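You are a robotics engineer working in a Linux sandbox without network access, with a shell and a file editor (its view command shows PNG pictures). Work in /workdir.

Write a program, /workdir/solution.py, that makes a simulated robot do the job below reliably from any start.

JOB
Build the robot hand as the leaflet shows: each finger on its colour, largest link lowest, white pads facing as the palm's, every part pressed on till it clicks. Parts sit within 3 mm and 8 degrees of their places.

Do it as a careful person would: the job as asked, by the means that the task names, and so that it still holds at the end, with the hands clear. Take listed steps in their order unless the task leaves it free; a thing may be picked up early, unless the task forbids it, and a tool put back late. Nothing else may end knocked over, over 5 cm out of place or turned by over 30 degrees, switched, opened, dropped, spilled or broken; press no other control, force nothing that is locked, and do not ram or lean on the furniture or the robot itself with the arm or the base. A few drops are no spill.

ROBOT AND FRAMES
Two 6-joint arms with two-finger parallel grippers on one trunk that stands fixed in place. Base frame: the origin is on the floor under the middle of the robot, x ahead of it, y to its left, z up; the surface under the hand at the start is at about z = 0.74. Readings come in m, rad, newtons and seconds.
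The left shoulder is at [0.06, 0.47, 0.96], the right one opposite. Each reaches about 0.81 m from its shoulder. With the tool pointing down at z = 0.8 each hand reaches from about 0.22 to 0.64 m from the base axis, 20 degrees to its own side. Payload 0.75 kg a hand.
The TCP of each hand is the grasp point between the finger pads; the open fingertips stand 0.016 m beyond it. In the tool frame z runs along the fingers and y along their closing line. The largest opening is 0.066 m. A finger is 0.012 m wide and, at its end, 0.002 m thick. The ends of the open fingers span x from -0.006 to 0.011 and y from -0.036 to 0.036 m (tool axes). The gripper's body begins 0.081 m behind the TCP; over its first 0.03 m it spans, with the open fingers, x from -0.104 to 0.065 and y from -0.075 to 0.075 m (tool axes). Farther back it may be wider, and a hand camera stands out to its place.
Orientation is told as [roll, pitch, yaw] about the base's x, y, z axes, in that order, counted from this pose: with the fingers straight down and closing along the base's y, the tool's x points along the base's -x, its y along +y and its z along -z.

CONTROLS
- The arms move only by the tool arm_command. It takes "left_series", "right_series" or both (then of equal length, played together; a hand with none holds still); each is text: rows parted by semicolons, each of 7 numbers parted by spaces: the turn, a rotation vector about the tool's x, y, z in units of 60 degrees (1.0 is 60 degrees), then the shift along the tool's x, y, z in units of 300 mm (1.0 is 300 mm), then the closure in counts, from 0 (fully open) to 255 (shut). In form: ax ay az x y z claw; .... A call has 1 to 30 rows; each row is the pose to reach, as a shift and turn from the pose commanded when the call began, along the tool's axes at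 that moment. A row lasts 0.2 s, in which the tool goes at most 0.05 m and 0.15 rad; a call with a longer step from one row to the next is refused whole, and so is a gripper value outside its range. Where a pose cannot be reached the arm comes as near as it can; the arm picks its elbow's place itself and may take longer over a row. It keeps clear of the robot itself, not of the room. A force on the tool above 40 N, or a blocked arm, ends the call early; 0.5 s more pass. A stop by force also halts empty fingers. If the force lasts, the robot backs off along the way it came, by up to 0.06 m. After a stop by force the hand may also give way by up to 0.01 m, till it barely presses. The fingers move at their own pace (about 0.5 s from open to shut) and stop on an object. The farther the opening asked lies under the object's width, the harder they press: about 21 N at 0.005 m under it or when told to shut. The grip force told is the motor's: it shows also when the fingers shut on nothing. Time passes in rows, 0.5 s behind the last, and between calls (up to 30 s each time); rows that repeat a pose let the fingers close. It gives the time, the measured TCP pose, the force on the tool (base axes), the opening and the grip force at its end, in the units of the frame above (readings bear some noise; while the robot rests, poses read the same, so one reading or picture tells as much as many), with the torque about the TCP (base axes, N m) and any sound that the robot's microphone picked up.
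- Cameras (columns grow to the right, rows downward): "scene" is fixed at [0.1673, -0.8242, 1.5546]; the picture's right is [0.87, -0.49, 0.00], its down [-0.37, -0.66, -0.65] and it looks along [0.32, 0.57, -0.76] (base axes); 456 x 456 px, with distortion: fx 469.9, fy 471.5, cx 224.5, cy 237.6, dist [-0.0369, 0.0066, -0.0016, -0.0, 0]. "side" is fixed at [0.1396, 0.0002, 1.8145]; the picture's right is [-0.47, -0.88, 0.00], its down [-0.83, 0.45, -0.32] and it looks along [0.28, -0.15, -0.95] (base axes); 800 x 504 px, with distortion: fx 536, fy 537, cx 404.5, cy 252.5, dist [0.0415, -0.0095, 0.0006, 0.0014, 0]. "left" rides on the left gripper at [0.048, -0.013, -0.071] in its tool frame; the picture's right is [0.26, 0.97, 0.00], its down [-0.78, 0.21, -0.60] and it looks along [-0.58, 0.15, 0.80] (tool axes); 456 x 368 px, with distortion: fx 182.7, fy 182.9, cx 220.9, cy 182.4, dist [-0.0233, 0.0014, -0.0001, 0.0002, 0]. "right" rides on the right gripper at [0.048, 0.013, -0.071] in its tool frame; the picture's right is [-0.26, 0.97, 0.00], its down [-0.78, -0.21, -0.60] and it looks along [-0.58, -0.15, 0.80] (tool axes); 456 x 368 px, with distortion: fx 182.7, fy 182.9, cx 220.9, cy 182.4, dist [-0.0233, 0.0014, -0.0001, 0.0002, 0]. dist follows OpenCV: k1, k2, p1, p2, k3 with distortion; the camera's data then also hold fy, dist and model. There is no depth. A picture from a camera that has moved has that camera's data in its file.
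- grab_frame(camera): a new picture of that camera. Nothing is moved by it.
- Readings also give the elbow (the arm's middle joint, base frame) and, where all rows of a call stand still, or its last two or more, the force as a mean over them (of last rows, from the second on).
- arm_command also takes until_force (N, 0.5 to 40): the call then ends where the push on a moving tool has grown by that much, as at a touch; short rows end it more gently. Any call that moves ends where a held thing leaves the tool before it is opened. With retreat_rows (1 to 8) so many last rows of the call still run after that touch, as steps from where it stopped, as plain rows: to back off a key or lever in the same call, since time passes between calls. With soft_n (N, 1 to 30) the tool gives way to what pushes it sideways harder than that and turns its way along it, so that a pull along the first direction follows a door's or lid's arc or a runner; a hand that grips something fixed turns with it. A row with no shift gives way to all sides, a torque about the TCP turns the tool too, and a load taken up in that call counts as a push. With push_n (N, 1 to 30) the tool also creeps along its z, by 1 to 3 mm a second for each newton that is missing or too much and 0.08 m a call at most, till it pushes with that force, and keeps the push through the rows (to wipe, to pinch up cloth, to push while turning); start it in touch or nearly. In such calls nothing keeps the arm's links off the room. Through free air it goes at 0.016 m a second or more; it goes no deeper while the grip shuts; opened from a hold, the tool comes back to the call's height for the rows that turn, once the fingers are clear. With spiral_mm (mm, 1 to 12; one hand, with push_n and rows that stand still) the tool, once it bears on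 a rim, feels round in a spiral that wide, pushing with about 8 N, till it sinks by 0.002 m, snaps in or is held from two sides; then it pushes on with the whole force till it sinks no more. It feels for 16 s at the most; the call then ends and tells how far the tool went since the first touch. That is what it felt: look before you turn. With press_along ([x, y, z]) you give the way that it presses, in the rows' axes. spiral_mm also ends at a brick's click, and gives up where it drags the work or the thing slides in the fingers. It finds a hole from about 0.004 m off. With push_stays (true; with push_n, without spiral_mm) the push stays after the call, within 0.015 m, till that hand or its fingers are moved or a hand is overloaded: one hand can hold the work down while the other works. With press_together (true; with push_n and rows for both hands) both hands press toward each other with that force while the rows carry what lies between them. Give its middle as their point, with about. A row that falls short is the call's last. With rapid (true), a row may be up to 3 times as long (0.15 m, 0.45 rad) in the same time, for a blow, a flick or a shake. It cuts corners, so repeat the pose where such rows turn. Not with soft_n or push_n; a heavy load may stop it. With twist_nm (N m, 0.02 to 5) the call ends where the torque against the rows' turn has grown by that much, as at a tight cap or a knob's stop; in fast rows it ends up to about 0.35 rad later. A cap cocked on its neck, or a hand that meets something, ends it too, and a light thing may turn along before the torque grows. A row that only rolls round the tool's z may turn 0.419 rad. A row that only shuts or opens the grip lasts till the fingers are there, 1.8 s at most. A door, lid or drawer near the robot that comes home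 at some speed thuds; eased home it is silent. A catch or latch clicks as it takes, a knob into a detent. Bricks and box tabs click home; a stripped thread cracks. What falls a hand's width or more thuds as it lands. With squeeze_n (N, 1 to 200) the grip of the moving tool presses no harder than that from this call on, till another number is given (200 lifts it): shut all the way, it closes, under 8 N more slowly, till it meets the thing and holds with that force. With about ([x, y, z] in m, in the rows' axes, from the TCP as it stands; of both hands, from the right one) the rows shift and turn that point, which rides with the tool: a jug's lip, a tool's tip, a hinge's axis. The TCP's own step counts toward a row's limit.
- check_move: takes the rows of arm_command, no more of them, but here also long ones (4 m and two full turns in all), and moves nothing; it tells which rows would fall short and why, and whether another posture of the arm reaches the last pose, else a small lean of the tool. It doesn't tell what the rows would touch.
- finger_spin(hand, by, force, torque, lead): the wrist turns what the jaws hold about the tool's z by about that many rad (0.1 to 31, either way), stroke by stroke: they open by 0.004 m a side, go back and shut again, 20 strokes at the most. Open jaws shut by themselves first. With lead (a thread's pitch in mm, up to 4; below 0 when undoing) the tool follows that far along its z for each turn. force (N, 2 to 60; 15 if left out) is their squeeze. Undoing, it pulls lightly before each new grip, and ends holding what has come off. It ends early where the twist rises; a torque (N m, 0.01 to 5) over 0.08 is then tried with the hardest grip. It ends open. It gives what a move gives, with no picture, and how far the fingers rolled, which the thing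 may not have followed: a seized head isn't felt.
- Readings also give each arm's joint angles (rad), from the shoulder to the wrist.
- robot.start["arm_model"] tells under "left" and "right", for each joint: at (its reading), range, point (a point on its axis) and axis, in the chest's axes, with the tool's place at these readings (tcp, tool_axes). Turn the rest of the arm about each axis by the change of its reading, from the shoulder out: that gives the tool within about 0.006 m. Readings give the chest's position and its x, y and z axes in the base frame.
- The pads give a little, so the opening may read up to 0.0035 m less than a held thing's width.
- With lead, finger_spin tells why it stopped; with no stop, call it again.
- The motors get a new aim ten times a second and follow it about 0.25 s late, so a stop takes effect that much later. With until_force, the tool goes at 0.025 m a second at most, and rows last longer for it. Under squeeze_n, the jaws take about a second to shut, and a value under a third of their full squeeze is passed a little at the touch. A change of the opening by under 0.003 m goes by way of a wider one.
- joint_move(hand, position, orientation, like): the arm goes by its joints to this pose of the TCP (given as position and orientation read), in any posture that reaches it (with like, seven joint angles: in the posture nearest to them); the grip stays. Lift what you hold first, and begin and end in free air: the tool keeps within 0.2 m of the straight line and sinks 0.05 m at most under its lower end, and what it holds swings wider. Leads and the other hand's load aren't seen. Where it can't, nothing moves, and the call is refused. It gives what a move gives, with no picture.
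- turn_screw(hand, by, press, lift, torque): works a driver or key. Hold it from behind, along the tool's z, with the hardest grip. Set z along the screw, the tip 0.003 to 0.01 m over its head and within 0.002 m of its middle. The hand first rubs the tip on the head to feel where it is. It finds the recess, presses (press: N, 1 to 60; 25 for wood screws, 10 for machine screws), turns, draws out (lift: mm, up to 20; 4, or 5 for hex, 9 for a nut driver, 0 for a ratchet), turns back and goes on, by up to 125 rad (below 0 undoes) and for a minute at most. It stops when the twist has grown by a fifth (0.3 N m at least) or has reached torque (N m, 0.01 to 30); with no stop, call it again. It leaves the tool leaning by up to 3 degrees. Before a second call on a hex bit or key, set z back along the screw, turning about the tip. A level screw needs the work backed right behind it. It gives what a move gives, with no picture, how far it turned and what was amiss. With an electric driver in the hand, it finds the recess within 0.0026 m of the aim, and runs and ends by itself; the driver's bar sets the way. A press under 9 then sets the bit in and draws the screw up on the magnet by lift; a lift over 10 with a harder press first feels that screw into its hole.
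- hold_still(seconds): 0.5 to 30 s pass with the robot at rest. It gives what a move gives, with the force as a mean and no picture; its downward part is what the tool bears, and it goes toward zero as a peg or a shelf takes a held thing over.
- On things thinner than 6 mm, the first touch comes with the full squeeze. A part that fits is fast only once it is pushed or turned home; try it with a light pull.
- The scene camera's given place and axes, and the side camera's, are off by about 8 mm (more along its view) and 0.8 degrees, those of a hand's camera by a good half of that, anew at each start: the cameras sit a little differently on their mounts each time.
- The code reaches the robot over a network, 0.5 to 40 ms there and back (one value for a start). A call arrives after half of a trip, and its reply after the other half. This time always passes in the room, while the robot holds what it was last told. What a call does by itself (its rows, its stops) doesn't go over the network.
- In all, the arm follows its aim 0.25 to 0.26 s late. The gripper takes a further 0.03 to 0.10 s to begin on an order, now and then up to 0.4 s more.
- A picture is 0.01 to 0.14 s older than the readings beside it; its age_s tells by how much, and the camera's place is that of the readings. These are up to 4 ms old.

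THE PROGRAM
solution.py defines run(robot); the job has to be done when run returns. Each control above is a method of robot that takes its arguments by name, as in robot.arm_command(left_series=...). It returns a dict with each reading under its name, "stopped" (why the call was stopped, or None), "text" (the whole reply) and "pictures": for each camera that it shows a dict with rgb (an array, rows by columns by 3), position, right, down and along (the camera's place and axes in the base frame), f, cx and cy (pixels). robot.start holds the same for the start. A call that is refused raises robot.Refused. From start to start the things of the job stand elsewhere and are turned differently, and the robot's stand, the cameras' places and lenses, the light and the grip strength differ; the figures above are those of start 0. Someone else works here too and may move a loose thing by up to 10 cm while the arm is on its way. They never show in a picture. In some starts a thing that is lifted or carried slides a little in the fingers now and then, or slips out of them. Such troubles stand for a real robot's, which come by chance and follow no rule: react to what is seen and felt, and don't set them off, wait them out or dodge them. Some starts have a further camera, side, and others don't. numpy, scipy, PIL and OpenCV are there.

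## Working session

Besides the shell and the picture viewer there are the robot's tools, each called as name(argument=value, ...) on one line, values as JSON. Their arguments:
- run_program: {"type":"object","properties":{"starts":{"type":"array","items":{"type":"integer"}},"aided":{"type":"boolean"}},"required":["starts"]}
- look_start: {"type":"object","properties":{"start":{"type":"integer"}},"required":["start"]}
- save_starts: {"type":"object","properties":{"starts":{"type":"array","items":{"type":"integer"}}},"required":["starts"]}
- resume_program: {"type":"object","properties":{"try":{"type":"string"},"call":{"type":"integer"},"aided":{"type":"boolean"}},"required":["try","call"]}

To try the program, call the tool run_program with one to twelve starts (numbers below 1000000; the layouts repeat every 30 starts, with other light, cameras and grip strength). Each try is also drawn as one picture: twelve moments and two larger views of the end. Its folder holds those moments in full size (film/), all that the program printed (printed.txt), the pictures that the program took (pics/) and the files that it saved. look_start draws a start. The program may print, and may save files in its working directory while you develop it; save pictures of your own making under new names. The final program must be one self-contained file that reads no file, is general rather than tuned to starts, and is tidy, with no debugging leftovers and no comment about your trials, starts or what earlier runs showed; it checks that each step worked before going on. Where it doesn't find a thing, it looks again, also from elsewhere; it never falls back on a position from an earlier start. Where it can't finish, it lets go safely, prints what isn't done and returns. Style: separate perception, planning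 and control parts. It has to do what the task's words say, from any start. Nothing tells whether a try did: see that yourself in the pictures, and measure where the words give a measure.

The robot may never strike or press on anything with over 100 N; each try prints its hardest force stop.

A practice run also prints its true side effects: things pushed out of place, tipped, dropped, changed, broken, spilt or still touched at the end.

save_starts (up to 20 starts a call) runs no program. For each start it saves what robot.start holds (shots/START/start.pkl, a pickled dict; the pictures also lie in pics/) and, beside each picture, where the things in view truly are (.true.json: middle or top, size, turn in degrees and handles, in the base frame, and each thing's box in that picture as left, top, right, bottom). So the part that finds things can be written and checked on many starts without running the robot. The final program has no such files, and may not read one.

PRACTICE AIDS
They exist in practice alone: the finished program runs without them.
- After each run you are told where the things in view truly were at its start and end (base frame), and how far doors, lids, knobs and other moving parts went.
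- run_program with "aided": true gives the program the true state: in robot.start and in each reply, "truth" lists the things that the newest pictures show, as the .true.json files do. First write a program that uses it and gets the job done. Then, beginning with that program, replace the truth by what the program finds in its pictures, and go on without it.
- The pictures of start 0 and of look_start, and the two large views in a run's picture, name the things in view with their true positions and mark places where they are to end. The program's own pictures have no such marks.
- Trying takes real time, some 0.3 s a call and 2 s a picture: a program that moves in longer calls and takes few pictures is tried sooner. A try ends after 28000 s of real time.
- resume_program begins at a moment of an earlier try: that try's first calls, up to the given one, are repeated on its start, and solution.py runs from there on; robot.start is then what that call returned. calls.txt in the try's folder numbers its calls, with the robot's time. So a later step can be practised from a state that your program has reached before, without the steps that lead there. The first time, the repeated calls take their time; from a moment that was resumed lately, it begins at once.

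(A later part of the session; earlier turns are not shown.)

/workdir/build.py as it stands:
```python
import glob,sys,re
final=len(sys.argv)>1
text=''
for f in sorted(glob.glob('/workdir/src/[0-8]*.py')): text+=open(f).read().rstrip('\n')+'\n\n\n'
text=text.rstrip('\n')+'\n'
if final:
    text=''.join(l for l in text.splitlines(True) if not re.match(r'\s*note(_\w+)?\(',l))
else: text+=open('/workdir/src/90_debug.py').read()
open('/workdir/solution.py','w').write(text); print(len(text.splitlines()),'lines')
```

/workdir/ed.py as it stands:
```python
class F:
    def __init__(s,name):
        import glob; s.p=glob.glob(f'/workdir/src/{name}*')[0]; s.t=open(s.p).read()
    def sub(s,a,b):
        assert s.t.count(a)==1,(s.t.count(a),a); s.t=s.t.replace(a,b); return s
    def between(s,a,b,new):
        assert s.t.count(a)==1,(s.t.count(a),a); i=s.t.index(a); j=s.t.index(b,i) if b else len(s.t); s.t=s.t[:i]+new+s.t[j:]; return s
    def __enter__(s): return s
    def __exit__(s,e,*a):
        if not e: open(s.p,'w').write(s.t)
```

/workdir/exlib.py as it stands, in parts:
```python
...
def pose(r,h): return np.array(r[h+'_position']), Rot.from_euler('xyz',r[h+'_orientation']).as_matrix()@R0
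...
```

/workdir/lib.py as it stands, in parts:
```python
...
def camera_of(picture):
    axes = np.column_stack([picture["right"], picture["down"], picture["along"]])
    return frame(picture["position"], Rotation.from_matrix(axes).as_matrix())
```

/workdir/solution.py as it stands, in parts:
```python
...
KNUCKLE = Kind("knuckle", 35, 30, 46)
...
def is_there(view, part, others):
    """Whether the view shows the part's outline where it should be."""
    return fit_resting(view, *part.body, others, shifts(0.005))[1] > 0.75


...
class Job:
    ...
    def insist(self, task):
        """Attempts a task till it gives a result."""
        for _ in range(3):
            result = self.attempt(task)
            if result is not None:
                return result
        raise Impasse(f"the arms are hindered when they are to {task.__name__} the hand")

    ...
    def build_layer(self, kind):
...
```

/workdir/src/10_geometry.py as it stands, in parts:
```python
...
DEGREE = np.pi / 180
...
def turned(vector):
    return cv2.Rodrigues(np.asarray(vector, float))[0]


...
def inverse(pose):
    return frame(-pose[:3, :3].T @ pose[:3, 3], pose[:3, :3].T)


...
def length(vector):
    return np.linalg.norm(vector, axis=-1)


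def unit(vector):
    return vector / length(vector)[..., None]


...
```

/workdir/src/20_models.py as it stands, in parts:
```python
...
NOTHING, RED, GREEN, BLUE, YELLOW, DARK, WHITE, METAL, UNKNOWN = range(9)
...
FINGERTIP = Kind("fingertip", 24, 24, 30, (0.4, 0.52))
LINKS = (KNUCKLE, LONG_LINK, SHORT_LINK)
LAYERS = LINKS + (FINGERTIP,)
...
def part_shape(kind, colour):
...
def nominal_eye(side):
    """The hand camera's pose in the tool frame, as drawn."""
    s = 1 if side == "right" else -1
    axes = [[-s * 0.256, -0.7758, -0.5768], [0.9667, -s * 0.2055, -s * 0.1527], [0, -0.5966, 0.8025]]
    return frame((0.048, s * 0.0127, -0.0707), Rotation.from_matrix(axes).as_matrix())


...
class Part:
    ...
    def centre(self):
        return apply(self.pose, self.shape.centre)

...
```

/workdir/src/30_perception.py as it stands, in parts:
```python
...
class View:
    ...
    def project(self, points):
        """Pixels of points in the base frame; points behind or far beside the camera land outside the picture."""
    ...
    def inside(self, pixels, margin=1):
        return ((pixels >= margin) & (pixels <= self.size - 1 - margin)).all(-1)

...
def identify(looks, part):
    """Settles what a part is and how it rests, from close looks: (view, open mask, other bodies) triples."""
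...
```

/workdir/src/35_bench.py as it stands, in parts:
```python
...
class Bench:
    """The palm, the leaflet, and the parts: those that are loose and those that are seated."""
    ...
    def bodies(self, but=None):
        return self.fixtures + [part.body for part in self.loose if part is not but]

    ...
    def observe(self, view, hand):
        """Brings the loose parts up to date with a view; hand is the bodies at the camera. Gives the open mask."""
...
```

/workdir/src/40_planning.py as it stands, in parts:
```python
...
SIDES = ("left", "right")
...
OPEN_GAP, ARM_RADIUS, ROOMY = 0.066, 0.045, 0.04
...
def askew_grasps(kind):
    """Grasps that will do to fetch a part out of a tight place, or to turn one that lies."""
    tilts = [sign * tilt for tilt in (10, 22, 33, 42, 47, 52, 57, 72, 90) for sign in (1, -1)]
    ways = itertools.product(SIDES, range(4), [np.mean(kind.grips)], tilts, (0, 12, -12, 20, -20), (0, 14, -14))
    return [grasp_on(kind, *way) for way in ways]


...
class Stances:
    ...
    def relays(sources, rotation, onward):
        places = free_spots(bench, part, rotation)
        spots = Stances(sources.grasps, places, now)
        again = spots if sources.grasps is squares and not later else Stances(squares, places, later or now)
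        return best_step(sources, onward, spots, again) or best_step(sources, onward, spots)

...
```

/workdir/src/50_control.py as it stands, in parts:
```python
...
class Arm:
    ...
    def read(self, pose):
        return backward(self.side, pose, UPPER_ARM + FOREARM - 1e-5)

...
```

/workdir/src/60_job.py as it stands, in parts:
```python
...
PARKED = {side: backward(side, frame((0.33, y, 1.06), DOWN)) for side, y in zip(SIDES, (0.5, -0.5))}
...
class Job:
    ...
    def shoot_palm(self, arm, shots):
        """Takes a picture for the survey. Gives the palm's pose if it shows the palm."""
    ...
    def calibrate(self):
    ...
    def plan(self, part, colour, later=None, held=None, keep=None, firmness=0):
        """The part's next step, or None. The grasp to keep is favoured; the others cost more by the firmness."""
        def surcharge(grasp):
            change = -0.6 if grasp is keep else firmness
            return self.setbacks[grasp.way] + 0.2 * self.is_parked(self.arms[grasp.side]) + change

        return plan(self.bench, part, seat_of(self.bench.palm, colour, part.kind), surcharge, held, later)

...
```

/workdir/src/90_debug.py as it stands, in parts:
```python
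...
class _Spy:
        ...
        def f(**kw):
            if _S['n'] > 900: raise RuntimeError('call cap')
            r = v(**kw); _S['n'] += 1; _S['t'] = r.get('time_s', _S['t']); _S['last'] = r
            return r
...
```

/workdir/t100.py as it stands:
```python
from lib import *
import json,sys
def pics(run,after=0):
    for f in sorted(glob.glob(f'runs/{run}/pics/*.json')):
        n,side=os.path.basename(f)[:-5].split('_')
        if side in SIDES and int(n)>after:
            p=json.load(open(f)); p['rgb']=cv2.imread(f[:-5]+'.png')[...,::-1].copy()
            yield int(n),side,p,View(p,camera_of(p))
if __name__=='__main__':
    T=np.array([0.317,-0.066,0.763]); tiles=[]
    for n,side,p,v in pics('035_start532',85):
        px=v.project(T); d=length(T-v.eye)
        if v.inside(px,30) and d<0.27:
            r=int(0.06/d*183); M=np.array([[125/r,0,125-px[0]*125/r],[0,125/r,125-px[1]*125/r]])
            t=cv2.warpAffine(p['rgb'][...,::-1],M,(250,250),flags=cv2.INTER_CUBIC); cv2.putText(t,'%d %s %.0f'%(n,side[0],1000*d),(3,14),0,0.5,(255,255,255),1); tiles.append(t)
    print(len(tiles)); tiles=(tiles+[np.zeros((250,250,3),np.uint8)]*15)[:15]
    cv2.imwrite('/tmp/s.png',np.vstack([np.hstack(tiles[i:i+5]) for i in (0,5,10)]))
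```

View /tmp/s.png

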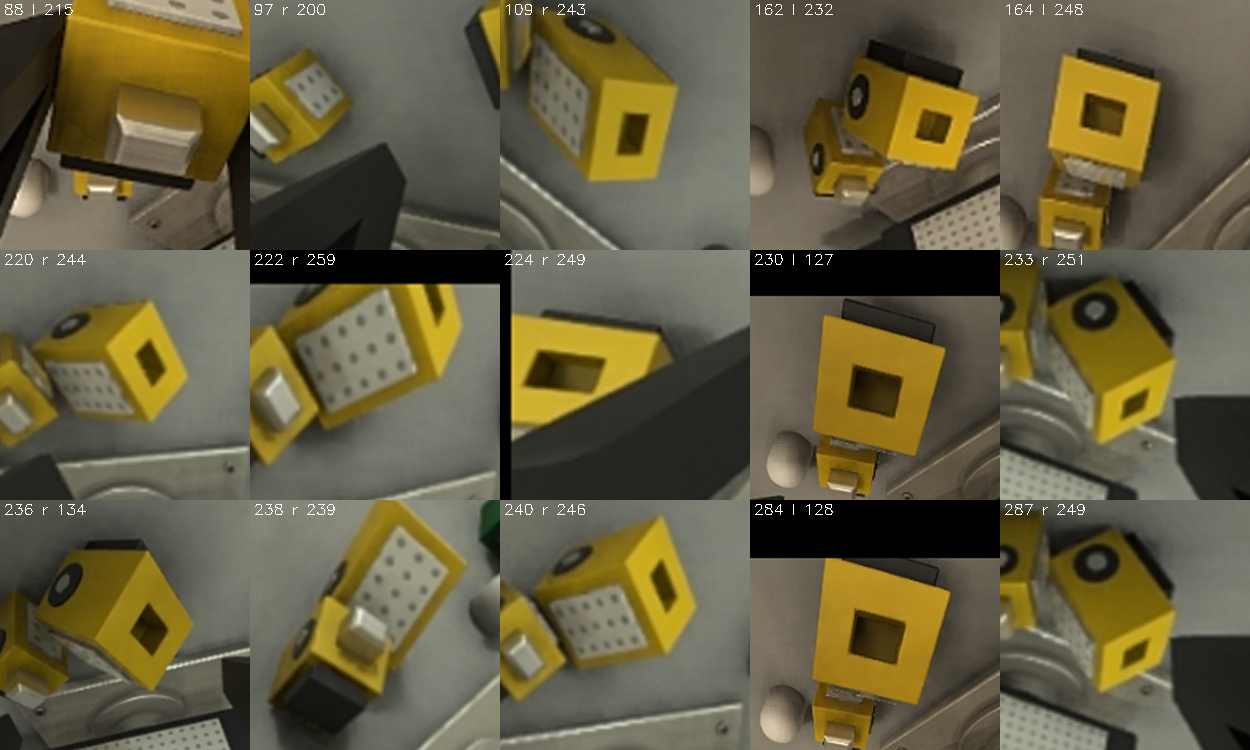

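```bash
cd /workdir; cat > t101.py <<'EOF'
from lib import *
from scipy.spatial import ConvexHull
for kind in LAYERS:
    sh=part_shape(kind,RED); H=ConvexHull(sh.corners); print(kind.name,'centre',1000*sh.centre)
    for com in (np.array([0,0,kind.height/2000]),np.array([0,0.0015*(kind in LINKS[:2]),kind.height/2000+0.0025])):
        eq=np.unique(H.equations.round(4),axis=0); out=[]
        for e in eq:
            n=e[:3]; pts=sh.corners[np.abs(sh.corners@n+e[3])<4e-4]; h=-(com@n+e[3])
            u=unit(np.cross(n,[.3,.5,.7])); v=np.cross(n,u); P=(pts-com)@np.array([u,v]).T
            try: m=-ConvexHull(P).equations[:,2].max()
            except Exception: continue
            if m>0 and all(n@o[0]<0.995 for o in out): out.append((n,m,h))
        for n,m,h in out: print('   down',n.round(2),'tilt %.0f'%np.degrees(np.arccos(-n[2])),'margin %.1f h %.1f barrier %.2f'%(1000*m,1000*h,1000*(np.hypot(m,h)-h)),'centre z %.1f'%(740+1000*((sh.corners@n).max()-sh.centre@n)))
        print()
EOF
python t101.py; grep -n "RESTS\|rests_of\|\.upright" src/[1-6]*.py; sed -n '/^class Shape/,/def cast/p' src/10_geometry.py
```

```text
knuckle centre [ 0.   2.5 28.5]
   down [-1.   -0.   -0.01] tilt 90 margin 11.2 h 17.8 barrier 3.23 centre z 757.8
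   down [ 0. -1.  0.] tilt 90 margin 11.9 h 17.0 barrier 3.75 centre z 759.5
   down [-0.  0. -1.] tilt 0 margin 15.0 h 23.0 barrier 4.46 centre z 768.5
   down [ 0. -0.  1.] tilt 180 margin 2.9 h 34.0 barrier 0.12 centre z 768.5
   down [-0.    0.59  0.81] tilt 144 margin 5.9 h 29.2 barrier 0.59 centre z 763.2
   down [-0.    0.84 -0.54] tilt 58 margin 1.7 h 25.0 barrier 0.06 centre z 765.8
   down [0. 1. 0.] tilt 90 margin 12.0 h 22.0 barrier 3.06 centre z 759.5
   down [ 1.   -0.02  0.  ] tilt 90 margin 3.5 h 17.9 barrier 0.35 centre z 757.9

   down [-1.   -0.   -0.01] tilt 90 margin 9.5 h 17.8 barrier 2.37 centre z 757.8
   down [ 0. -1.  0.] tilt 90 margin 11.9 h 18.5 barrier 3.50 centre z 759.5
   down [-0.  0. -1.] tilt 0 margin 13.5 h 25.5 barrier 3.35 centre z 768.5
   down [ 0. -0.  1.] tilt 180 margin 1.4 h 31.5 barrier 0.03 centre z 768.5
   down [-0.    0.59  0.81] tilt 144 margin 6.2 h 26.2 barrier 0.72 centre z 763.2
   down [0. 1. 0.] tilt 90 margin 14.2 h 20.5 barrier 4.47 centre z 759.5
   down [ 1.    0.04 -0.  ] tilt 90 margin 2.4 h 17.9 barrier 0.16 centre z 757.9

long link centre [ 0.   2.5 23.5]
   down [-1. -0.  0.] tilt 90 margin 12.5 h 14.3 barrier 4.69 centre z 754.3
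   down [-0.42  0.52  0.74] tilt 138 margin 1.8 h 25.8 barrier 0.06 centre z 760.4
   down [-0.02  0.64  0.77] tilt 140 margin 5.3 h 24.2 barrier 0.58 centre z 758.4
   down [-0. -1.  0.] tilt 90 margin 8.4 h 14.5 barrier 2.26 centre z 757.0
   down [-0.  0. -1.] tilt 0 margin 12.5 h 18.0 barrier 3.91 centre z 763.5
   down [-0.  0.  1.] tilt 180 margin 2.9 h 29.0 barrier 0.14 centre z 763.5
   down [-0.    0.84 -0.54] tilt 58 margin 4.6 h 20.2 barrier 0.51 centre z 761.1
   down [-0.  1.  0.] tilt 90 margin 7.0 h 19.5 barrier 1.22 centre z 757.0
   down [0.42 0.52 0.74] tilt 138 margin 1.8 h 25.8 barrier 0.06 centre z 760.4
   down [ 1.   -0.04 -0.  ] tilt 90 margin 0.5 h 14.5 barrier 0.01 centre z 754.6

   down [-1. -0.  0.] tilt 90 margin 11.0 h 14.3 barrier 3.74 centre z 754.3
   down [-0.42  0.52  0.74] tilt 138 margin 0.7 h 23.2 barrier 0.01 centre z 760.4
   down [-0.02  0.64  0.77] tilt 140 margin 5.8 h 21.3 barrier 0.77 centre z 758.4
   down [-0. -1.  0.] tilt 90 margin 8.4 h 16.0 barrier 2.07 centre z 757.0
   down [-0.  0. -1.] tilt 0 margin 11.0 h 20.5 barrier 2.76 centre z 763.5
   down [-0.  0.  1.] tilt 180 margin 1.4 h 26.5 barrier 0.04 centre z 763.5
   down [-0.    0.84 -0.54] tilt 58 margin 1.6 h 20.2 barrier 0.07 centre z 761.1
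   down [-0.  1.  0.] tilt 90 margin 9.5 h 18.0 barrier 2.35 centre z 757.0
   down [0.42 0.52 0.74] tilt 138 margin 0.7 h 23.2 barrier 0.01 centre z 760.4
   down [ 1.   -0.04 -0.  ] tilt 90 margin 0.7 h 14.6 barrier 0.02 centre z 754.6

short link centre [ 0. -1. 18.]
   down [-1.  0. -0.] tilt 90 margin 11.0 h 12.3 barrier 4.20 centre z 752.3
   down [ 0. -1.  0.] tilt 90 margin 6.4 h 13.0 barrier 1.49 centre z 752.0
   down [-0. -0. -1.] tilt 0 margin 11.0 h 12.5 barrier 4.15 centre z 758.0
   down [-0.  0.  1.] tilt 180 margin 2.8 h 23.5 barrier 0.17 centre z 758.0
   down [-0.  1. -0.] tilt 90 margin 12.0 h 11.0 barrier 5.28 centre z 752.0
   down [1.   0.   0.06] tilt 93 margin 0.3 h 12.7 barrier 0.00 centre z 752.4

   down [-1.  0. -0.] tilt 90 margin 10.0 h 12.3 barrier 3.55 centre z 752.3
   down [ 0. -1.  0.] tilt 90 margin 4.0 h 13.0 barrier 0.60 centre z 752.0
   down [ 0.   -0.95  0.32] tilt 108 margin 0.3 h 13.6 barrier 0.00 centre z 751.7
   down [-0. -0. -1.] tilt 0 margin 11.0 h 15.0 barrier 3.60 centre z 758.0
   down [-0.  0.  1.] tilt 180 margin 2.8 h 21.0 barrier 0.19 centre z 758.0
   down [-0.  1. -0.] tilt 90 margin 10.0 h 11.0 barrier 3.87 centre z 752.0
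   down [1.   0.   0.06] tilt 93 margin 2.8 h 12.5 barrier 0.31 centre z 752.4

fingertip centre [ 0.          0.         14.96713137]
   down [-1.  0. -0.] tilt 90 margin 2.4 h 11.9 barrier 0.23 centre z 751.9
   down [-0.92 -0.38 -0.  ] tilt 90 margin 2.4 h 11.9 barrier 0.23 centre z 751.9
   down [-0.92  0.38 -0.  ] tilt 90 margin 2.4 h 11.9 barrier 0.23 centre z 751.9
   down [-0.71 -0.71  0.  ] tilt 90 margin 2.4 h 11.9 barrier 0.23 centre z 751.9
   down [-0.71  0.71 -0.  ] tilt 90 margin 2.4 h 11.9 barrier 0.23 centre z 751.9
   down [-0.57 -0.    0.82] tilt 145 margin 0.4 h 14.2 barrier 0.00 centre z 754.3
   down [-0.53 -0.22  0.82] tilt 145 margin 0.4 h 14.2 barrier 0.00 centre z 754.3
   down [-0.53  0.22  0.82] tilt 145 margin 0.4 h 14.2 barrier 0.00 centre z 754.3
   down [-0.4  -0.4   0.82] tilt 145 margin 0.4 h 14.2 barrier 0.00 centre z 754.3
   down [-0.4   0.4   0.82] tilt 145 margin 0.4 h 14.2 barrier 0.00 centre z 754.3
   down [-0.38 -0.92  0.  ] tilt 90 margin 2.4 h 11.9 barrier 0.23 centre z 751.9
   down [-0.38  0.92  0.  ] tilt 90 margin 2.4 h 11.9 barrier 0.23 centre z 751.9
   down [-0.26  0.    0.97] tilt 165 margin 1.0 h 14.7 barrier 0.04 centre z 754.8
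   down [-0.24 -0.1   0.97] tilt 165 margin 1.0 h 14.7 barrier 0.04 centre z 754.8
   down [-0.24  0.1   0.97] tilt 165 margin 1.0 h 14.7 barrier 0.04 centre z 754.8
   down [-0.22 -0.53  0.82] tilt 145 margin 0.4 h 14.2 barrier 0.00 centre z 754.3
   down [-0.22  0.53  0.82] tilt 145 margin 0.4 h 14.2 barrier 0.00 centre z 754.3
   down [-0.18 -0.18  0.97] tilt 165 margin 1.0 h 14.7 barrier 0.04 centre z 754.8
   down [-0.18  0.18  0.97] tilt 165 margin 1.0 h 14.7 barrier 0.04 centre z 754.8
   down [-0.1  -0.24  0.97] tilt 165 margin 1.0 h 14.7 barrier 0.04 centre z 754.8
   down [-0.1   0.24  0.97] tilt 165 margin 1.0 h 14.7 barrier 0.04 centre z 754.8
   down [-0. -1. -0.] tilt 90 margin 2.4 h 11.9 barrier 0.23 centre z 751.9
   down [-0.   -0.57  0.82] tilt 145 margin 0.4 h 14.2 barrier 0.00 centre z 754.3
   down [-0.   -0.26  0.97] tilt 165 margin 1.0 h 14.7 barrier 0.04 centre z 754.8
   down [ 0.  0. -1.] tilt 0 margin 11.9 h 15.0 barrier 4.14 centre z 755.0
   down [0. 0. 1.] tilt 180 margin 1.2 h 14.9 barrier 0.05 centre z 755.0
   down [-0.    0.26  0.97] tilt 165 margin 1.0 h 14.7 barrier 0.04 centre z 754.8
   down [-0.    0.57  0.82] tilt 145 margin 0.4 h 14.2 barrier 0.00 centre z 754.3
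   down [-0.  1. -0.] tilt 90 margin 2.4 h 11.9 barrier 0.23 centre z 751.9
   down [ 0.1  -0.24  0.97] tilt 165 margin 1.0 h 14.7 barrier 0.04 centre z 754.8
   down [0.1  0.24 0.97] tilt 165 margin 1.0 h 14.7 barrier 0.04 centre z 754.8
   down [ 0.18 -0.18  0.97] tilt 165 margin 1.0 h 14.7 barrier 0.04 centre z 754.8
   down [0.18 0.18 0.97] tilt 165 margin 1.0 h 14.7 barrier 0.04 centre z 754.8
   down [ 0.22 -0.53  0.82] tilt 145 margin 0.4 h 14.2 barrier 0.00 centre z 754.3
   down [0.22 0.53 0.82] tilt 145 margin 0.4 h 14.2 barrier 0.00 centre z 754.3
   down [ 0.24 -0.1   0.97] tilt 165 margin 1.0 h 14.7 barrier 0.04 centre z 754.8
   down [0.24 0.1  0.97] tilt 165 margin 1.0 h 14.7 barrier 0.04 centre z 754.8
   down [ 0.26 -0.    0.97] tilt 165 margin 1.0 h 14.7 barrier 0.04 centre z 754.8
   down [ 0.38 -0.92 -0.  ] tilt 90 margin 2.4 h 11.9 barrier 0.23 centre z 751.9
   down [ 0.38  0.92 -0.  ] tilt 90 margin 2.4 h 11.9 barrier 0.23 centre z 751.9
   down [ 0.4  -0.4   0.82] tilt 145 margin 0.4 h 14.2 barrier 0.00 centre z 754.3
   down [0.4  0.4  0.82] tilt 145 margin 0.4 h 14.2 barrier 0.00 centre z 754.3
   down [ 0.53 -0.22  0.82] tilt 145 margin 0.4 h 14.2 barrier 0.00 centre z 754.3
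   down [0.53 0.22 0.82] tilt 145 margin 0.4 h 14.2 barrier 0.00 centre z 754.3
   down [ 0.57 -0.    0.82] tilt 145 margin 0.4 h 14.2 barrier 0.00 centre z 754.3
   down [ 0.71 -0.71  0.  ] tilt 90 margin 2.4 h 11.9 barrier 0.23 centre z 751.9
   down [ 0.71  0.71 -0.  ] tilt 90 margin 2.4 h 11.9 barrier 0.23 centre z 751.9
   down [ 0.92 -0.38  0.  ] tilt 90 margin 2.4 h 11.9 barrier 0.23 centre z 751.9
   down [ 0.92  0.38 -0.  ] tilt 90 margin 2.4 h 11.9 barrier 0.23 centre z 751.9
   down [ 1. -0. -0.] tilt 90 margin 2.4 h 11.9 barrier 0.23 centre z 751.9

   down [-1.  0. -0.] tilt 90 margin 0.5 h 11.9 barrier 0.01 centre z 751.9
   down [-0.98  0.    0.19] tilt 101 margin 1.8 h 11.8 barrier 0.13 centre z 752.2
   down [-0.92 -0.38 -0.  ] tilt 90 margin 0.5 h 11.9 barrier 0.01 centre z 751.9
   down [-0.92  0.38 -0.  ] tilt 90 margin 0.5 h 11.9 barrier 0.01 centre z 751.9
   down [-0.91 -0.38  0.19] tilt 101 margin 1.8 h 11.8 barrier 0.13 centre z 752.2
   down [-0.91  0.38  0.19] tilt 101 margin 1.8 h 11.8 barrier 0.13 centre z 752.2
   down [-0.84  0.    0.55] tilt 123 margin 1.9 h 11.9 barrier 0.14 centre z 753.3
   down [-0.77 -0.32  0.55] tilt 123 margin 1.9 h 11.9 barrier 0.14 centre z 753.3
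   down [-0.77  0.32  0.55] tilt 123 margin 1.9 h 11.9 barrier 0.14 centre z 753.3
   down [-0.71 -0.71  0.  ] tilt 90 margin 0.5 h 11.9 barrier 0.01 centre z 751.9
   down [-0.71  0.71 -0.  ] tilt 90 margin 0.5 h 11.9 barrier 0.01 centre z 751.9
   down [-0.69 -0.69  0.19] tilt 101 margin 1.8 h 11.8 barrier 0.13 centre z 752.2
   down [-0.69  0.69  0.19] tilt 101 margin 1.8 h 11.8 barrier 0.13 centre z 752.2
   down [-0.59 -0.59  0.55] tilt 123 margin 1.9 h 11.9 barrier 0.14 centre z 753.3
   down [-0.59  0.59  0.55] tilt 123 margin 1.9 h 11.9 barrier 0.14 centre z 753.3
   down [-0.57 -0.    0.82] tilt 145 margin 1.8 h 12.1 barrier 0.13 centre z 754.3
   down [-0.53 -0.22  0.82] tilt 145 margin 1.8 h 12.1 barrier 0.13 centre z 754.3
   down [-0.53  0.22  0.82] tilt 145 margin 1.8 h 12.1 barrier 0.13 centre z 754.3
   down [-0.4  -0.4   0.82] tilt 145 margin 1.8 h 12.1 barrier 0.13 centre z 754.3
   down [-0.4   0.4   0.82] tilt 145 margin 1.8 h 12.1 barrier 0.13 centre z 754.3
   down [-0.38 -0.92  0.  ] tilt 90 margin 0.5 h 11.9 barrier 0.01 centre z 751.9
   down [-0.38  0.92  0.  ] tilt 90 margin 0.5 h 11.9 barrier 0.01 centre z 751.9
   down [-0.38 -0.91  0.19] tilt 101 margin 1.8 h 11.8 barrier 0.13 centre z 752.2
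   down [-0.38  0.91  0.19] tilt 101 margin 1.8 h 11.8 barrier 0.13 centre z 752.2
   down [-0.32 -0.77  0.55] tilt 123 margin 1.9 h 11.9 barrier 0.14 centre z 753.3
   down [-0.32  0.77  0.55] tilt 123 margin 1.9 h 11.9 barrier 0.14 centre z 753.3
   down [-0.26  0.    0.97] tilt 165 margin 1.7 h 12.3 barrier 0.11 centre z 754.8
   down [-0.24 -0.1   0.97] tilt 165 margin 1.7 h 12.3 barrier 0.11 centre z 754.8
   down [-0.24  0.1   0.97] tilt 165 margin 1.7 h 12.3 barrier 0.11 centre z 754.8
   down [-0.22 -0.53  0.82] tilt 145 margin 1.8 h 12.1 barrier 0.13 centre z 754.3
   down [-0.22  0.53  0.82] tilt 145 margin 1.8 h 12.1 barrier 0.13 centre z 754.3
   down [-0.18 -0.18  0.97] tilt 165 margin 1.7 h 12.3 barrier 0.11 centre z 754.8
   down [-0.18  0.18  0.97] tilt 165 margin 1.7 h 12.3 barrier 0.11 centre z 754.8
   down [-0.1  -0.24  0.97] tilt 165 margin 1.7 h 12.3 barrier 0.11 centre z 754.8
   down [-0.1   0.24  0.97] tilt 165 margin 1.7 h 12.3 barrier 0.11 centre z 754.8
   down [-0. -1. -0.] tilt 90 margin 0.5 h 11.9 barrier 0.01 centre z 751.9
   down [-0.   -0.98  0.19] tilt 101 margin 1.8 h 11.8 barrier 0.13 centre z 752.2
   down [ 0.   -0.84  0.55] tilt 123 margin 1.9 h 11.9 barrier 0.14 centre z 753.3
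   down [-0.   -0.57  0.82] tilt 145 margin 1.8 h 12.1 barrier 0.13 centre z 754.3
   down [-0.   -0.26  0.97] tilt 165 margin 1.7 h 12.3 barrier 0.11 centre z 754.8
   down [ 0.  0. -1.] tilt 0 margin 11.9 h 17.5 barrier 3.65 centre z 755.0
   down [0. 0. 1.] tilt 180 margin 1.2 h 12.4 barrier 0.06 centre z 755.0
   down [-0.    0.26  0.97] tilt 165 margin 1.7 h 12.3 barrier 0.11 centre z 754.8
   down [-0.    0.57  0.82] tilt 145 margin 1.8 h 12.1 barrier 0.13 centre z 754.3
   down [0.   0.84 0.55] tilt 123 margin 1.9 h 11.9 barrier 0.14 centre z 753.3
   down [0.   0.98 0.19] tilt 101 margin 1.8 h 11.8 barrier 0.13 centre z 752.2
   down [-0.  1. -0.] tilt 90 margin 0.5 h 11.9 barrier 0.01 centre z 751.9
   down [ 0.1  -0.24  0.97] tilt 165 margin 1.7 h 12.3 barrier 0.11 centre z 754.8
   down [0.1  0.24 0.97] tilt 165 margin 1.7 h 12.3 barrier 0.11 centre z 754.8
   down [ 0.18 -0.18  0.97] tilt 165 margin 1.7 h 12.3 barrier 0.11 centre z 754.8
   down [0.18 0.18 0.97] tilt 165 margin 1.7 h 12.3 barrier 0.11 centre z 754.8
   down [ 0.22 -0.53  0.82] tilt 145 margin 1.8 h 12.1 barrier 0.13 centre z 754.3
   down [0.22 0.53 0.82] tilt 145 margin 1.8 h 12.1 barrier 0.13 centre z 754.3
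   down [ 0.24 -0.1   0.97] tilt 165 margin 1.7 h 12.3 barrier 0.11 centre z 754.8
   down [0.24 0.1  0.97] tilt 165 margin 1.7 h 12.3 barrier 0.11 centre z 754.8
   down [ 0.26 -0.    0.97] tilt 165 margin 1.7 h 12.3 barrier 0.11 centre z 754.8
   down [ 0.32 -0.77  0.55] tilt 123 margin 1.9 h 11.9 barrier 0.14 centre z 753.3
   down [0.32 0.77 0.55] tilt 123 margin 1.9 h 11.9 barrier 0.14 centre z 753.3
   down [ 0.38 -0.91  0.19] tilt 101 margin 1.8 h 11.8 barrier 0.13 centre z 752.2
   down [0.38 0.91 0.19] tilt 101 margin 1.8 h 11.8 barrier 0.13 centre z 752.2
   down [ 0.38 -0.92 -0.  ] tilt 90 margin 0.5 h 11.9 barrier 0.01 centre z 751.9
   down [ 0.38  0.92 -0.  ] tilt 90 margin 0.5 h 11.9 barrier 0.01 centre z 751.9
   down [ 0.4  -0.4   0.82] tilt 145 margin 1.8 h 12.1 barrier 0.13 centre z 754.3
   down [0.4  0.4  0.82] tilt 145 margin 1.8 h 12.1 barrier 0.13 centre z 754.3
   down [ 0.53 -0.22  0.82] tilt 145 margin 1.8 h 12.1 barrier 0.13 centre z 754.3
   down [0.53 0.22 0.82] tilt 145 margin 1.8 h 12.1 barrier 0.13 centre z 754.3
   down [ 0.57 -0.    0.82] tilt 145 margin 1.8 h 12.1 barrier 0.13 centre z 754.3
   down [ 0.59 -0.59  0.55] tilt 123 margin 1.9 h 11.9 barrier 0.14 centre z 753.3
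   down [0.59 0.59 0.55] tilt 123 margin 1.9 h 11.9 barrier 0.14 centre z 753.3
   down [ 0.69 -0.69  0.19] tilt 101 margin 1.8 h 11.8 barrier 0.13 centre z 752.2
   down [0.69 0.69 0.19] tilt 101 margin 1.8 h 11.8 barrier 0.13 centre z 752.2
   down [ 0.71 -0.71  0.  ] tilt 90 margin 0.5 h 11.9 barrier 0.01 centre z 751.9
   down [ 0.71  0.71 -0.  ] tilt 90 margin 0.5 h 11.9 barrier 0.01 centre z 751.9
   down [ 0.77 -0.32  0.55] tilt 123 margin 1.9 h 11.9 barrier 0.14 centre z 753.3
   down [0.77 0.32 0.55] tilt 123 margin 1.9 h 11.9 barrier 0.14 centre z 753.3
   down [ 0.84 -0.    0.55] tilt 123 margin 1.9 h 11.9 barrier 0.14 centre z 753.3
   down [ 0.91 -0.38  0.19] tilt 101 margin 1.8 h 11.8 barrier 0.13 centre z 752.2
   down [0.91 0.38 0.19] tilt 101 margin 1.8 h 11.8 barrier 0.13 centre z 752.2
   down [ 0.92 -0.38  0.  ] tilt 90 margin 0.5 h 11.9 barrier 0.01 centre z 751.9
   down [ 0.92  0.38 -0.  ] tilt 90 margin 0.5 h 11.9 barrier 0.01 centre z 751.9
   down [ 0.98 -0.    0.19] tilt 101 margin 1.8 h 11.8 barrier 0.13 centre z 752.2
   down [ 1. -0. -0.] tilt 90 margin 0.5 h 11.9 barrier 0.01 centre z 751.9

src/20_models.py:32:RESTS = (np.eye(3), turned(Y * np.pi / 2), turned(-Y * np.pi / 2), turned(X * np.pi / 2), turned(-X * np.pi / 2))
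src/30_perception.py:402:        rotation = turned(Z * step * 2 * np.pi / TURN_STEPS) @ RESTS[rest]
src/30_perception.py:431:def rests_of(colour):
src/30_perception.py:432:    return range(2 if colour == WHITE else len(RESTS))
src/30_perception.py:454:    rotation = turned(Z * (heading(sight) + step * 2 * np.pi / TURN_STEPS)) @ RESTS[rest]
src/30_perception.py:473:            matches[i] = recognise(view, mask, colour, point, rests_of(colour))
src/30_perception.py:516:    if part.upright and part.kind is not FINGERTIP:
src/30_perception.py:529:                        for view, mask, _ in looks for rest in rests_of(part.colour)]
src/35_bench.py:115:        if (str(known) == str(part) and known.upright and part.upright and apart(known) < 0.008
src/40_planning.py:393:        yield relays(sources, RESTS[0], seats), LAST_RESORT
src/40_planning.py:397:            yield relays(sources, RESTS[0], seats), np.inf
src/40_planning.py:398:        if held or not part.upright:
src/60_job.py:163:        looks, bearing = [], part.pose[:3, 1 if part.upright else 2]
src/60_job.py:177:        note("studied", str(part), 1000 * part.centre, part.upright, part.votes)
src/60_job.py:241:            unsure = part.upright and part.kind is not FINGERTIP and part.votes[1:].max() > -SURE_VOTES
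src/60_job.py:295:        part.doubtful, part.studied = not part.upright, False
class Shape:
    """A union of convex solids, each given as (corners, stuff)."""

    def __init__(self, solids):
        planes, first, edges, faces = [], [], [], []
        for corners, _ in solids:
            hull = ConvexHull(corners)
            normals = hull.equations[:, :3]
            kept, face = np.unique((normals @ normals.T > 1 - 1e-7).argmax(1), return_inverse=True)
            first.append(len(planes))
            planes.extend(hull.equations[kept])
            for i, triangle in enumerate(hull.simplices):
                for j, other in enumerate(hull.neighbors[i]):
                    if face[i] < face[other]:
                        edges.append(corners[np.delete(triangle, j)])
                        faces.append((first[-1] + face[i], first[-1] + face[other]))
        self.planes, self.first, self.edges, self.faces = map(np.array, (planes, first, edges, faces))
        self.stuff = np.array([stuff for _, stuff in solids])
        self.corners = np.vstack([corners for corners, _ in solids])
        self.centre = (self.corners.min(0) + self.corners.max(0)) / 2
        self.radius = length(self.corners - self.centre).max()

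    def cast(self, pose, eye, rays):
```

```bash
cd /workdir; cat > /tmp/e.py <<'EOF'
import sys; sys.path.append('/workdir')
from ed import F
with F('20') as f:
    f.sub("""    height: float
    grips: tuple""","""    height: float
    rests: int                      # in how many of the RESTS it can stay
    grips: tuple""")
    f.sub('35, 30, 46)','35, 30, 46, 7)').sub('28, 25, 36)','28, 25, 36, 7)').sub('24, 22, 25)','24, 22, 25, 5)').sub('24, 24, 30, (0.4','24, 24, 30, 2, (0.4')
    f.between("# The ways in which a part can rest","\n# The table top's","""# The ways in which a part can rest on the table: upright, on its sides, and propped on either edge of its motor.
RESTS = [turned(axis * angle * DEGREE)
         for axis, angle in ((Y, 0), (Y, 90), (Y, -90), (X, 90), (X, -90), (X, -58), (X, -142))]
UPRIGHT, ON_MOTOR = RESTS[0], RESTS[4]
""")
    f.sub("""        return self.pose[2, 2] > 0.9
""","""        return self.pose[2, 2] > 0.9

    @property
    def overturned(self):
        return self.pose[2, 2] < -0.5
""")
with F('30') as f:
    f.sub("range(2 if colour == WHITE else len(RESTS))","range(FINGERTIP.rests if colour == WHITE else len(RESTS))")
    f.sub("        for rest in rests:\n","        for rest in (rest for rest in rests if rest < kind.rests):\n")
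with F('40') as f:
    f.sub("def askew_grasps(kind):","def askew_grasps(kind, overturned):")
    f.sub("    tilts = [sign * tilt for tilt in (10, 22, 33, 42, 47, 52, 57, 72, 90) for sign in (1, -1)]\n",
"""    sizes = (90, 100, 110, 120, 130, 140) if overturned else (10, 22, 33, 42, 47, 52, 57, 72, 90)
    tilts = [sign * size for size in sizes for sign in (1, -1)]
""")
    f.sub("askew_grasps(part.kind), poses","askew_grasps(part.kind, part.overturned), poses")
    f.sub("relays(sources, RESTS[0], seats), LAST","relays(sources, UPRIGHT, seats), LAST").sub("relays(sources, RESTS[0], seats), np.inf","relays(sources, UPRIGHT, seats), np.inf")
    f.sub("if held else part.pose[:3, :3]\n","if held else ON_MOTOR if part.overturned else part.pose[:3, :3]\n")
EOF
python /tmp/e.py; cat > t102.py <<'EOF'
# the program's perception on the saved pictures of an unaided try
from t100 import *
import time
class A(Arm):
    def __init__(s,side):
        s.side=side; s.errors,s.eye=np.zeros(6),nominal_eye(side); s.mount,s.mount_share=s.eye,0.; s.gap=OPEN_GAP; s.part=None; s.reading=PARKED[side]
    def picture(s): return s.p
    def at(s,p): s.p=p; s.reading=s.read(camera_of(p)@inverse(nominal_eye(s.side))); return s
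def setup(run,upto):
    J=Job.__new__(Job); J.arms={k:A(k) for k in SIDES}; J.bench=None; J.sightings=[]; J.setbacks=collections.Counter()
    P=[q for q in pics(run) if q[0]<=upto]
    for n,side,p,v in P: J.shoot_palm(J.arms[side].at(p),[])
    J.bench=Bench(J.calibrate(),None); print('palm',J.bench.palm[:3,3])
    for n,side,p,v in P: J.observe(J.arms[side].at(p))
    return J
if __name__=='__main__':
    np.set_printoptions(precision=1,suppress=True,linewidth=200)
    run='035_start532'; J=setup(run,60); b=J.bench; b.tumbled=True; T=np.array([0.317,-0.066,0.763])
    b.loose=[p for p in b.loose if str(p)!='yellow knuckle']; looks={}
    for n,side,p,v in pics(run,96):
        if n>240 or not v.inside(v.project(T),10) or length(T-v.eye)>0.42: continue
        a=J.arms[side].at(p); view,mask=J.observe(a); looks[n]=(view,mask,a.jaws)
        print(n,'%.0f'%(1000*length(T-v.eye)),['%s %s t%.0f w%.0f'%(q,1000*q.centre,np.degrees(np.arccos(q.pose[2,2].clip(-1,1))),q.weight) for q in b.loose if length(q.centre-T)<0.06])
    k=min(b.loose,key=lambda q:length(q.centre-T))
    import lib; lib.note=lambda *a: print('  ',*a) if a[0]=='identify' else None
    for pair in ((230,233),(236,238),(162,164),(109,220)):
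        identify([(*looks[n][:2],[looks[n][2]]+b.bodies(but=k)) for n in pair],k); print(pair,k,1000*k.centre,np.degrees(np.arccos(k.pose[2,2])))
    for i in range(4):
        t=time.time(); st=J.plan(k,YELLOW); print(st and (st.grasp.way[1:],st.final,st.cost,1000*st.target[:3,3],np.degrees(np.arccos(st.target[2,2]))),time.time()-t)
        if not st or st.final: break
        k.pose=st.target
EOF
OMP_NUM_THREADS=1 python t102.py
```

```text
palm [ 0.4 -0.1  0.7]
97 200 ['yellow long link [327.  -93.5 763.5] t0 w18']
109 243 ['yellow knuckle [321.5 -67.9 763.4] t142 w13']
111 298 ['yellow knuckle [321.5 -67.9 763.4] t142 w13', 'yellow long link [ 334.9 -104.1  763.5] t0 w5']
118 270 ['yellow knuckle [321.5 -67.9 763.4] t142 w13', 'yellow long link [ 334.4 -105.9  763.5] t0 w8']
162 232 ['yellow knuckle [321.5 -67.9 763.4] t142 w13', 'yellow long link [ 334.4 -105.9  763.5] t0 w4']
164 248 ['yellow knuckle [321.5 -67.9 763.4] t142 w13', 'yellow long link [ 334.4 -105.9  763.5] t0 w2']
166 297 ['yellow knuckle [321.5 -67.9 763.4] t142 w6', 'yellow long link [ 334.4 -105.9  763.5] t0 w1']
170 302 ['yellow knuckle [321.5 -67.9 763.4] t142 w3', 'yellow long link [ 334.4 -105.9  763.5] t0 w0']
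174 413 ['yellow knuckle [321.5 -67.9 763.4] t142 w3', 'yellow long link [ 334.4 -105.9  763.5] t0 w0']
178 324 ['yellow knuckle [323.4 -67.6 763.4] t142 w5']
214 326 ['yellow knuckle [323.4 -67.6 763.4] t142 w5']
220 244 ['yellow knuckle [321.6 -67.3 763.4] t142 w12']
222 259 ['yellow knuckle [321.6 -67.3 763.4] t142 w12', 'yellow long link [ 333.3 -105.3  763.5] t0 w8']
224 249 ['yellow knuckle [321.6 -67.3 763.4] t142 w12', 'yellow long link [ 333.3 -105.3  763.5] t0 w8']
227 299 ['yellow knuckle [321.6 -67.3 763.4] t142 w12', 'yellow long link [ 333.3 -105.3  763.5] t0 w4']
230 127 ['yellow knuckle [321.6 -65.2 763.4] t142 w27', 'yellow long link [ 333.3 -105.3  763.5] t0 w2']
233 251 ['yellow knuckle [321.6 -65.2 763.4] t142 w27', 'yellow long link [ 339.  -106.5  763.5] t0 w8']
236 134 ['yellow knuckle [321.7 -68.8 763.4] t142 w32', 'yellow long link [ 339.  -106.5  763.5] t0 w4']
238 239 ['yellow knuckle [321.7 -68.8 763.4] t142 w32', 'yellow knuckle [ 337.1 -115.2  768.5] t0 w10']
240 246 ['yellow knuckle [321.7 -68.8 763.4] t142 w32', 'yellow long link [ 333.4 -103.6  763.5] t0 w9']
   identify ['kn', 'kn', 'kn', 'kn', 'kn', 'kn', 'kn', 'kn', 'kn', 'kn', 'kn', 'kn', 'kn', 'kn', 'kn'] [1678.9  937.8 1006.6 1147.1 1007.1  991.4 1186.7 1677.5  974.6  874.2  946.5  853.2  784.3  954.7 1677. ] [92.6 18.1 25.3 23.5 22.7 21.9 21.2 93.  21.8 22.1 23.9 20.5 22.1 15.8 79.1]
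(230, 233) yellow knuckle [324.1 -65.7 763.2] 142.19571668384845
   identify ['kn', 'kn', 'kn', 'kn', 'kn', 'kn', 'kn', 'kn', 'kn', 'kn', 'kn', 'kn', 'kn', 'kn', 'kn'] [1359.9  699.5  586.3  602.3  760.5  737.4 1053.6 1362.4  452.7  642.5  613.3  747.7  631.9 1023.2 1365.9] [93.7 16.1 14.8 12.9 15.8 15.3 44.9 93.  23.2 34.1 24.  31.9 29.9 50.5 93.5]
(236, 238) yellow knuckle [321.  -65.5 762.5] 142.178540990228
   identify ['kn', 'kn', 'kn', 'kn', 'kn', 'kn', 'kn', 'kn', 'kn', 'kn', 'kn', 'kn', 'kn', 'kn', 'kn'] [1733.3 1192.1  975.6 1071.5 1047.5 1018.8 1264.4 1734.8 1282.6 1330.  1377.  1198.4 1165.  1308.1 1734.6] [98.9 23.5 16.  22.5 19.5 29.9 27.1 98.9 30.2 32.9 30.1 37.  35.3 46.  98.9]
(162, 164) yellow knuckle [322.4 -66.5 762. ] 142.21962806624387
   identify ['kn', 'kn', 'kn', 'kn', 'kn', 'kn', 'kn', 'kn', 'kn', 'kn', 'kn', 'kn', 'kn', 'kn', 'kn'] [1522.4 1002.9 1131.2 1159.2 1029.6  854.3 1033.2 1524.3  960.1 1127.3 1157.5  934.2  852.8 1082.7 1523.3] [96.7 27.4 30.5 40.2 28.8 28.5 27.  95.9 28.8 30.3 45.3 42.1 32.6 36.6 95.7]
(109, 220) yellow knuckle [321.7 -66.6 761.3] 142.23727337943177
(('right', 3, 140, 0, 0), False, np.float64(9.503365781430723), array([ 335.8, -215.3,  762. ]), np.float64(90.0)) 1.9195964336395264
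(('right', 3, 30, 0, 0), False, np.float64(4.182572614631174), array([ 391.2, -357.8,  740. ]), np.float64(0.0)) 0.14097046852111816
(('right', 2, 0, 0, 0), True, np.float64(0.04409770256818381), array([ 427.8, -167.8,  793.3]), np.float64(1.2074182697257333e-06)) 0.007621049880981445
```

```bash
cd /workdir; cat > /tmp/e.py <<'EOF'
import sys; sys.path.append('/workdir')
from ed import F
with F('35') as f:
    f.sub("""                known.weight /= 2
""","""                if not is_there(view, known, hand + self.bodies(but=known)):
                    known.weight /= 2
""")
EOF
python /tmp/e.py; OMP_NUM_THREADS=1 python t102.py | cut -c1-130 | head -22; grep -n joint_move runs/035_start532/calls.txt; python build.py; cat >> solution.py <<'EOF'
_binit = Bench.__init__
def _binit2(self, palm, leaflet):
    _binit(self, palm, leaflet); self.tumbled = True
Bench.__init__ = _binit2
def _b(self):
    self.insist(self.survey); self.build_layer(KNUCKLE)
Job.build = _b
EOF
```

```text
palm [ 0.4 -0.1  0.7]
97 200 ['yellow long link [327.  -93.5 763.5] t0 w18']
109 243 ['yellow knuckle [321.5 -67.9 763.4] t142 w13']
111 298 ['yellow knuckle [321.5 -67.9 763.4] t142 w13', 'yellow long link [ 334.9 -104.1  763.5] t0 w5']
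118 270 ['yellow knuckle [321.5 -67.9 763.4] t142 w13', 'yellow long link [ 334.4 -105.9  763.5] t0 w8']
162 232 ['yellow knuckle [321.5 -67.9 763.4] t142 w13', 'yellow long link [ 334.4 -105.9  763.5] t0 w8']
164 248 ['yellow knuckle [321.5 -67.9 763.4] t142 w13', 'yellow long link [ 334.4 -105.9  763.5] t0 w8']
166 297 ['yellow knuckle [321.5 -67.9 763.4] t142 w13', 'yellow long link [ 334.4 -105.9  763.5] t0 w8']
170 302 ['yellow knuckle [321.5 -67.9 763.4] t142 w13', 'yellow long link [ 334.4 -105.9  763.5] t0 w8']
174 413 ['yellow knuckle [321.5 -67.9 763.4] t142 w13', 'yellow long link [ 334.4 -105.9  763.5] t0 w8']
178 324 ['yellow knuckle [321.5 -67.9 763.4] t142 w13', 'yellow long link [ 334.4 -105.9  763.5] t0 w8']
214 326 ['yellow knuckle [321.5 -67.9 763.4] t142 w13', 'yellow long link [ 334.4 -105.9  763.5] t0 w8']
220 244 ['yellow knuckle [321.6 -67.3 763.4] t142 w12', 'yellow long link [ 334.4 -105.9  763.5] t0 w8']
222 259 ['yellow knuckle [321.6 -67.3 763.4] t142 w12', 'yellow long link [ 333.3 -105.3  763.5] t0 w8']
224 249 ['yellow knuckle [321.6 -67.3 763.4] t142 w12', 'yellow long link [ 333.3 -105.3  763.5] t0 w8']
227 299 ['yellow knuckle [321.6 -67.3 763.4] t142 w12', 'yellow long link [ 333.3 -105.3  763.5] t0 w8']
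230 127 ['yellow knuckle [321.6 -65.2 763.4] t142 w27', 'yellow long link [ 333.3 -105.3  763.5] t0 w8']
233 251 ['yellow knuckle [321.6 -65.2 763.4] t142 w27', 'yellow long link [ 339.  -106.5  763.5] t0 w8']
236 134 ['yellow knuckle [321.7 -68.8 763.4] t142 w32', 'yellow long link [ 339.  -106.5  763.5] t0 w8']
238 239 ['yellow knuckle [321.7 -68.8 763.4] t142 w32', 'yellow knuckle [ 337.1 -115.2  768.5] t0 w10']
240 246 ['yellow knuckle [321.7 -68.8 763.4] t142 w32', 'yellow long link [ 333.4 -103.6  763.5] t0 w9']
   identify ['kn', 'kn', 'kn', 'kn', 'kn', 'kn', 'kn', 'kn', 'kn', 'kn', 'kn', 'kn', 'kn', 'kn', 'kn'] [1678.9  937.8 1006.6 1147.
1:1 0.8 s joint_move
2:2 1.6 s joint_move
86:86 176.6 s joint_move
2350 lines
```

resume_program(try="035_start532", call=107, aided=true)

```text
start 532: the program ran to its end; ended at 804 s after 267 calls; force stops 0; side effects: none; picture: runs/036_start532/film.png
truly, at the start (base frame, m): red knuckle middle [0.569, -0.172, 0.768], turned 153.0 degrees; red long link middle [0.286, -0.264, 0.763], turned -131.0 degrees; red short link middle [0.443, -0.255, 0.758], turned 115.0 degrees; fingertip middle [0.291, 0.323, 0.755], turned -165.0 degrees; green knuckle middle [0.318, 0.089, 0.768], turned -146.0 degrees; green long link middle [0.338, -0.537, 0.763], turned -76.0 degrees; green short link middle [0.39, 0.12, 0.758], turned 1.0 degrees; fingertip middle [0.247, -0.333, 0.755], turned 61.0 degrees; blue knuckle middle [0.482, -0.329, 0.768], turned 2.0 degrees; blue long link middle [0.569, -0.474, 0.763], turned -129.0 degrees; blue short link middle [0.457, 0.287, 0.758], turned -129.0 degrees; fingertip middle [0.31, -0.148, 0.755], turned 113.0 degrees; yellow knuckle middle [0.332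, 0.228, 0.768], turned -138.0 degrees; yellow long link middle [0.323, -0.094, 0.763], turned -139.0 degrees; yellow short link middle [0.396, 0.304, 0.758], turned -175.0 degrees; fingertip middle [0.347, 0.03, 0.755], turned -46.0 degrees
truly, at the end (base frame, m): red knuckle middle [0.427, -0.008, 0.864], turned -90.0 degrees; red long link middle [0.286, -0.264, 0.763], turned -131.0 degrees; red short link middle [0.443, -0.255, 0.758], turned 115.0 degrees; fingertip middle [0.291, 0.323, 0.755], turned -165.0 degrees; green knuckle middle [0.427, -0.06, 0.864], turned -90.0 degrees; green long link middle [0.338, -0.537, 0.763], turned -76.0 degrees; green short link middle [0.39, 0.12, 0.758], turned 1.0 degrees; fingertip middle [0.247, -0.333, 0.755], turned 61.0 degrees; blue knuckle middle [0.427, -0.112, 0.864], turned -90.0 degrees; blue long link middle [0.569, -0.474, 0.763], turned -129.0 degrees; blue short link middle [0.457, 0.287, 0.758], turned -129.0 degrees; fingertip middle [0.31, -0.148, 0.755], turned 113.0 degrees; yellow knuckle middle [0.428, -0.168, 0.821], turned -90.0 degrees; yellow long link middle [0.332, -0.109, 0.763], turned -148.0 degrees; yellow short link middle [0.396, 0.304, 0.758], turned -175.0 degrees; fingertip middle [0.347, 0.03, 0.755], turned -46.0 degrees
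The hand is built.
```

```bash
cd /workdir; grep -E "STEP|MISHAP|retry|replanned|room|doubt|gone|END|studied yellow|in hand" runs/036_start532/log.txt | cut -c1-150; python build.py
```

```text
 775 456.8 c88 p36 studied yellow long link [ 334.9 -103.8  762.9] True [  0.  -17.4  -2.9  -2.9]
 842 488.8 c100 p42 studied yellow knuckle [322.4 -66.5 762.5] False [0. 0. 0. 0.]
 909 522.9 c113 p48 studied yellow short link [402.3 305.3 756.1] True [  0.  -49.6 -19.  -35.6]
1013 575.1 c134 p58 room yellow knuckle [322.4 -66.5 762.5] inf 22.16
1034 584.6 c136 p59 STEP yellow knuckle right relay cost 8.9 face -90 tilt 130 h 31 [319.6 -65.9 762.1] ASKEW [1.0, -0.0, 0.0] LYING [0. 0. 0. 0.]
1062 598.2 c143 p60 in hand 1.00 [-0.6  0.2 -1.5] [-0.2 -0.6  0.3] gap 33.7
1098 613.9 c152 p62 studied yellow knuckle [ 391.8 -320.9  758.6] False [0. 0. 0. 0.]
1118 626.6 c155 p63 STEP yellow knuckle right relay cost 5.5 face -90 tilt 52 h 27 [ 391.3 -318.2  759.1]  LYING [0. 0. 0. 0.]
1145 640.0 c162 p64 in hand 0.98 [-0.1  0.3 -1.7] [-0.3 -0.5 -0.4] gap 33.8
1168 651.0 c169 p65 STEP yellow knuckle right final cost -0.6 face -180 tilt -0 h 27 [ 350.7 -239.1  767.8]  upright [  0. -90. -90. -90.]
1188 662.7 c176 p66 in hand 0.86 [ 0.4  0.2 -0.8] [-0.2  0.5 -0.2] gap 38.3
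1217 676.5 c187 p67 STEP blue knuckle right final cost -0.5 face 90 tilt -0 h 27 [ 484.6 -328.5  767.7]  upright [  0.  -90.  -64.8 -90. ]
1230 684.7 c193 p67 MISHAP stopped in row 1 (right hand): the held thing left the tool; the commanded pose is now the measured one
1263 704.2 c204 p71 STEP blue knuckle right final cost 2.3 face -180 tilt -42 h 27 [ 440.3 -329.1  756.7]  LYING [0. 0. 0. 0.]
1290 717.2 c211 p72 in hand 0.82 [ 0.9  0.4 -1.4] [0.2 0.9 0.5] gap 37.9
1316 731.8 c222 p73 STEP green knuckle right final cost 0.0 face -180 tilt -15 h 27 [320.9  89.2 767.3]  upright [  0. -90. -90. -90.]
1351 749.0 c233 p74 in hand 0.84 [0.6 0.3 2.6] [0.2 1.7 0.1] gap 37.8
1398 774.5 c249 p75 STEP red knuckle right final cost 0.2 face -180 tilt -15 h 27 [ 572.9 -171.9  768.1]  upright [  0.  -90.  -83.1 -90. ]
1426 787.2 c256 p76 in hand 0.88 [-0.2  0.2 -0.9] [-0.2  0.3 -0. ] gap 37.9
1458 804.3 c267 p76 END cpu 146
2350 lines
```

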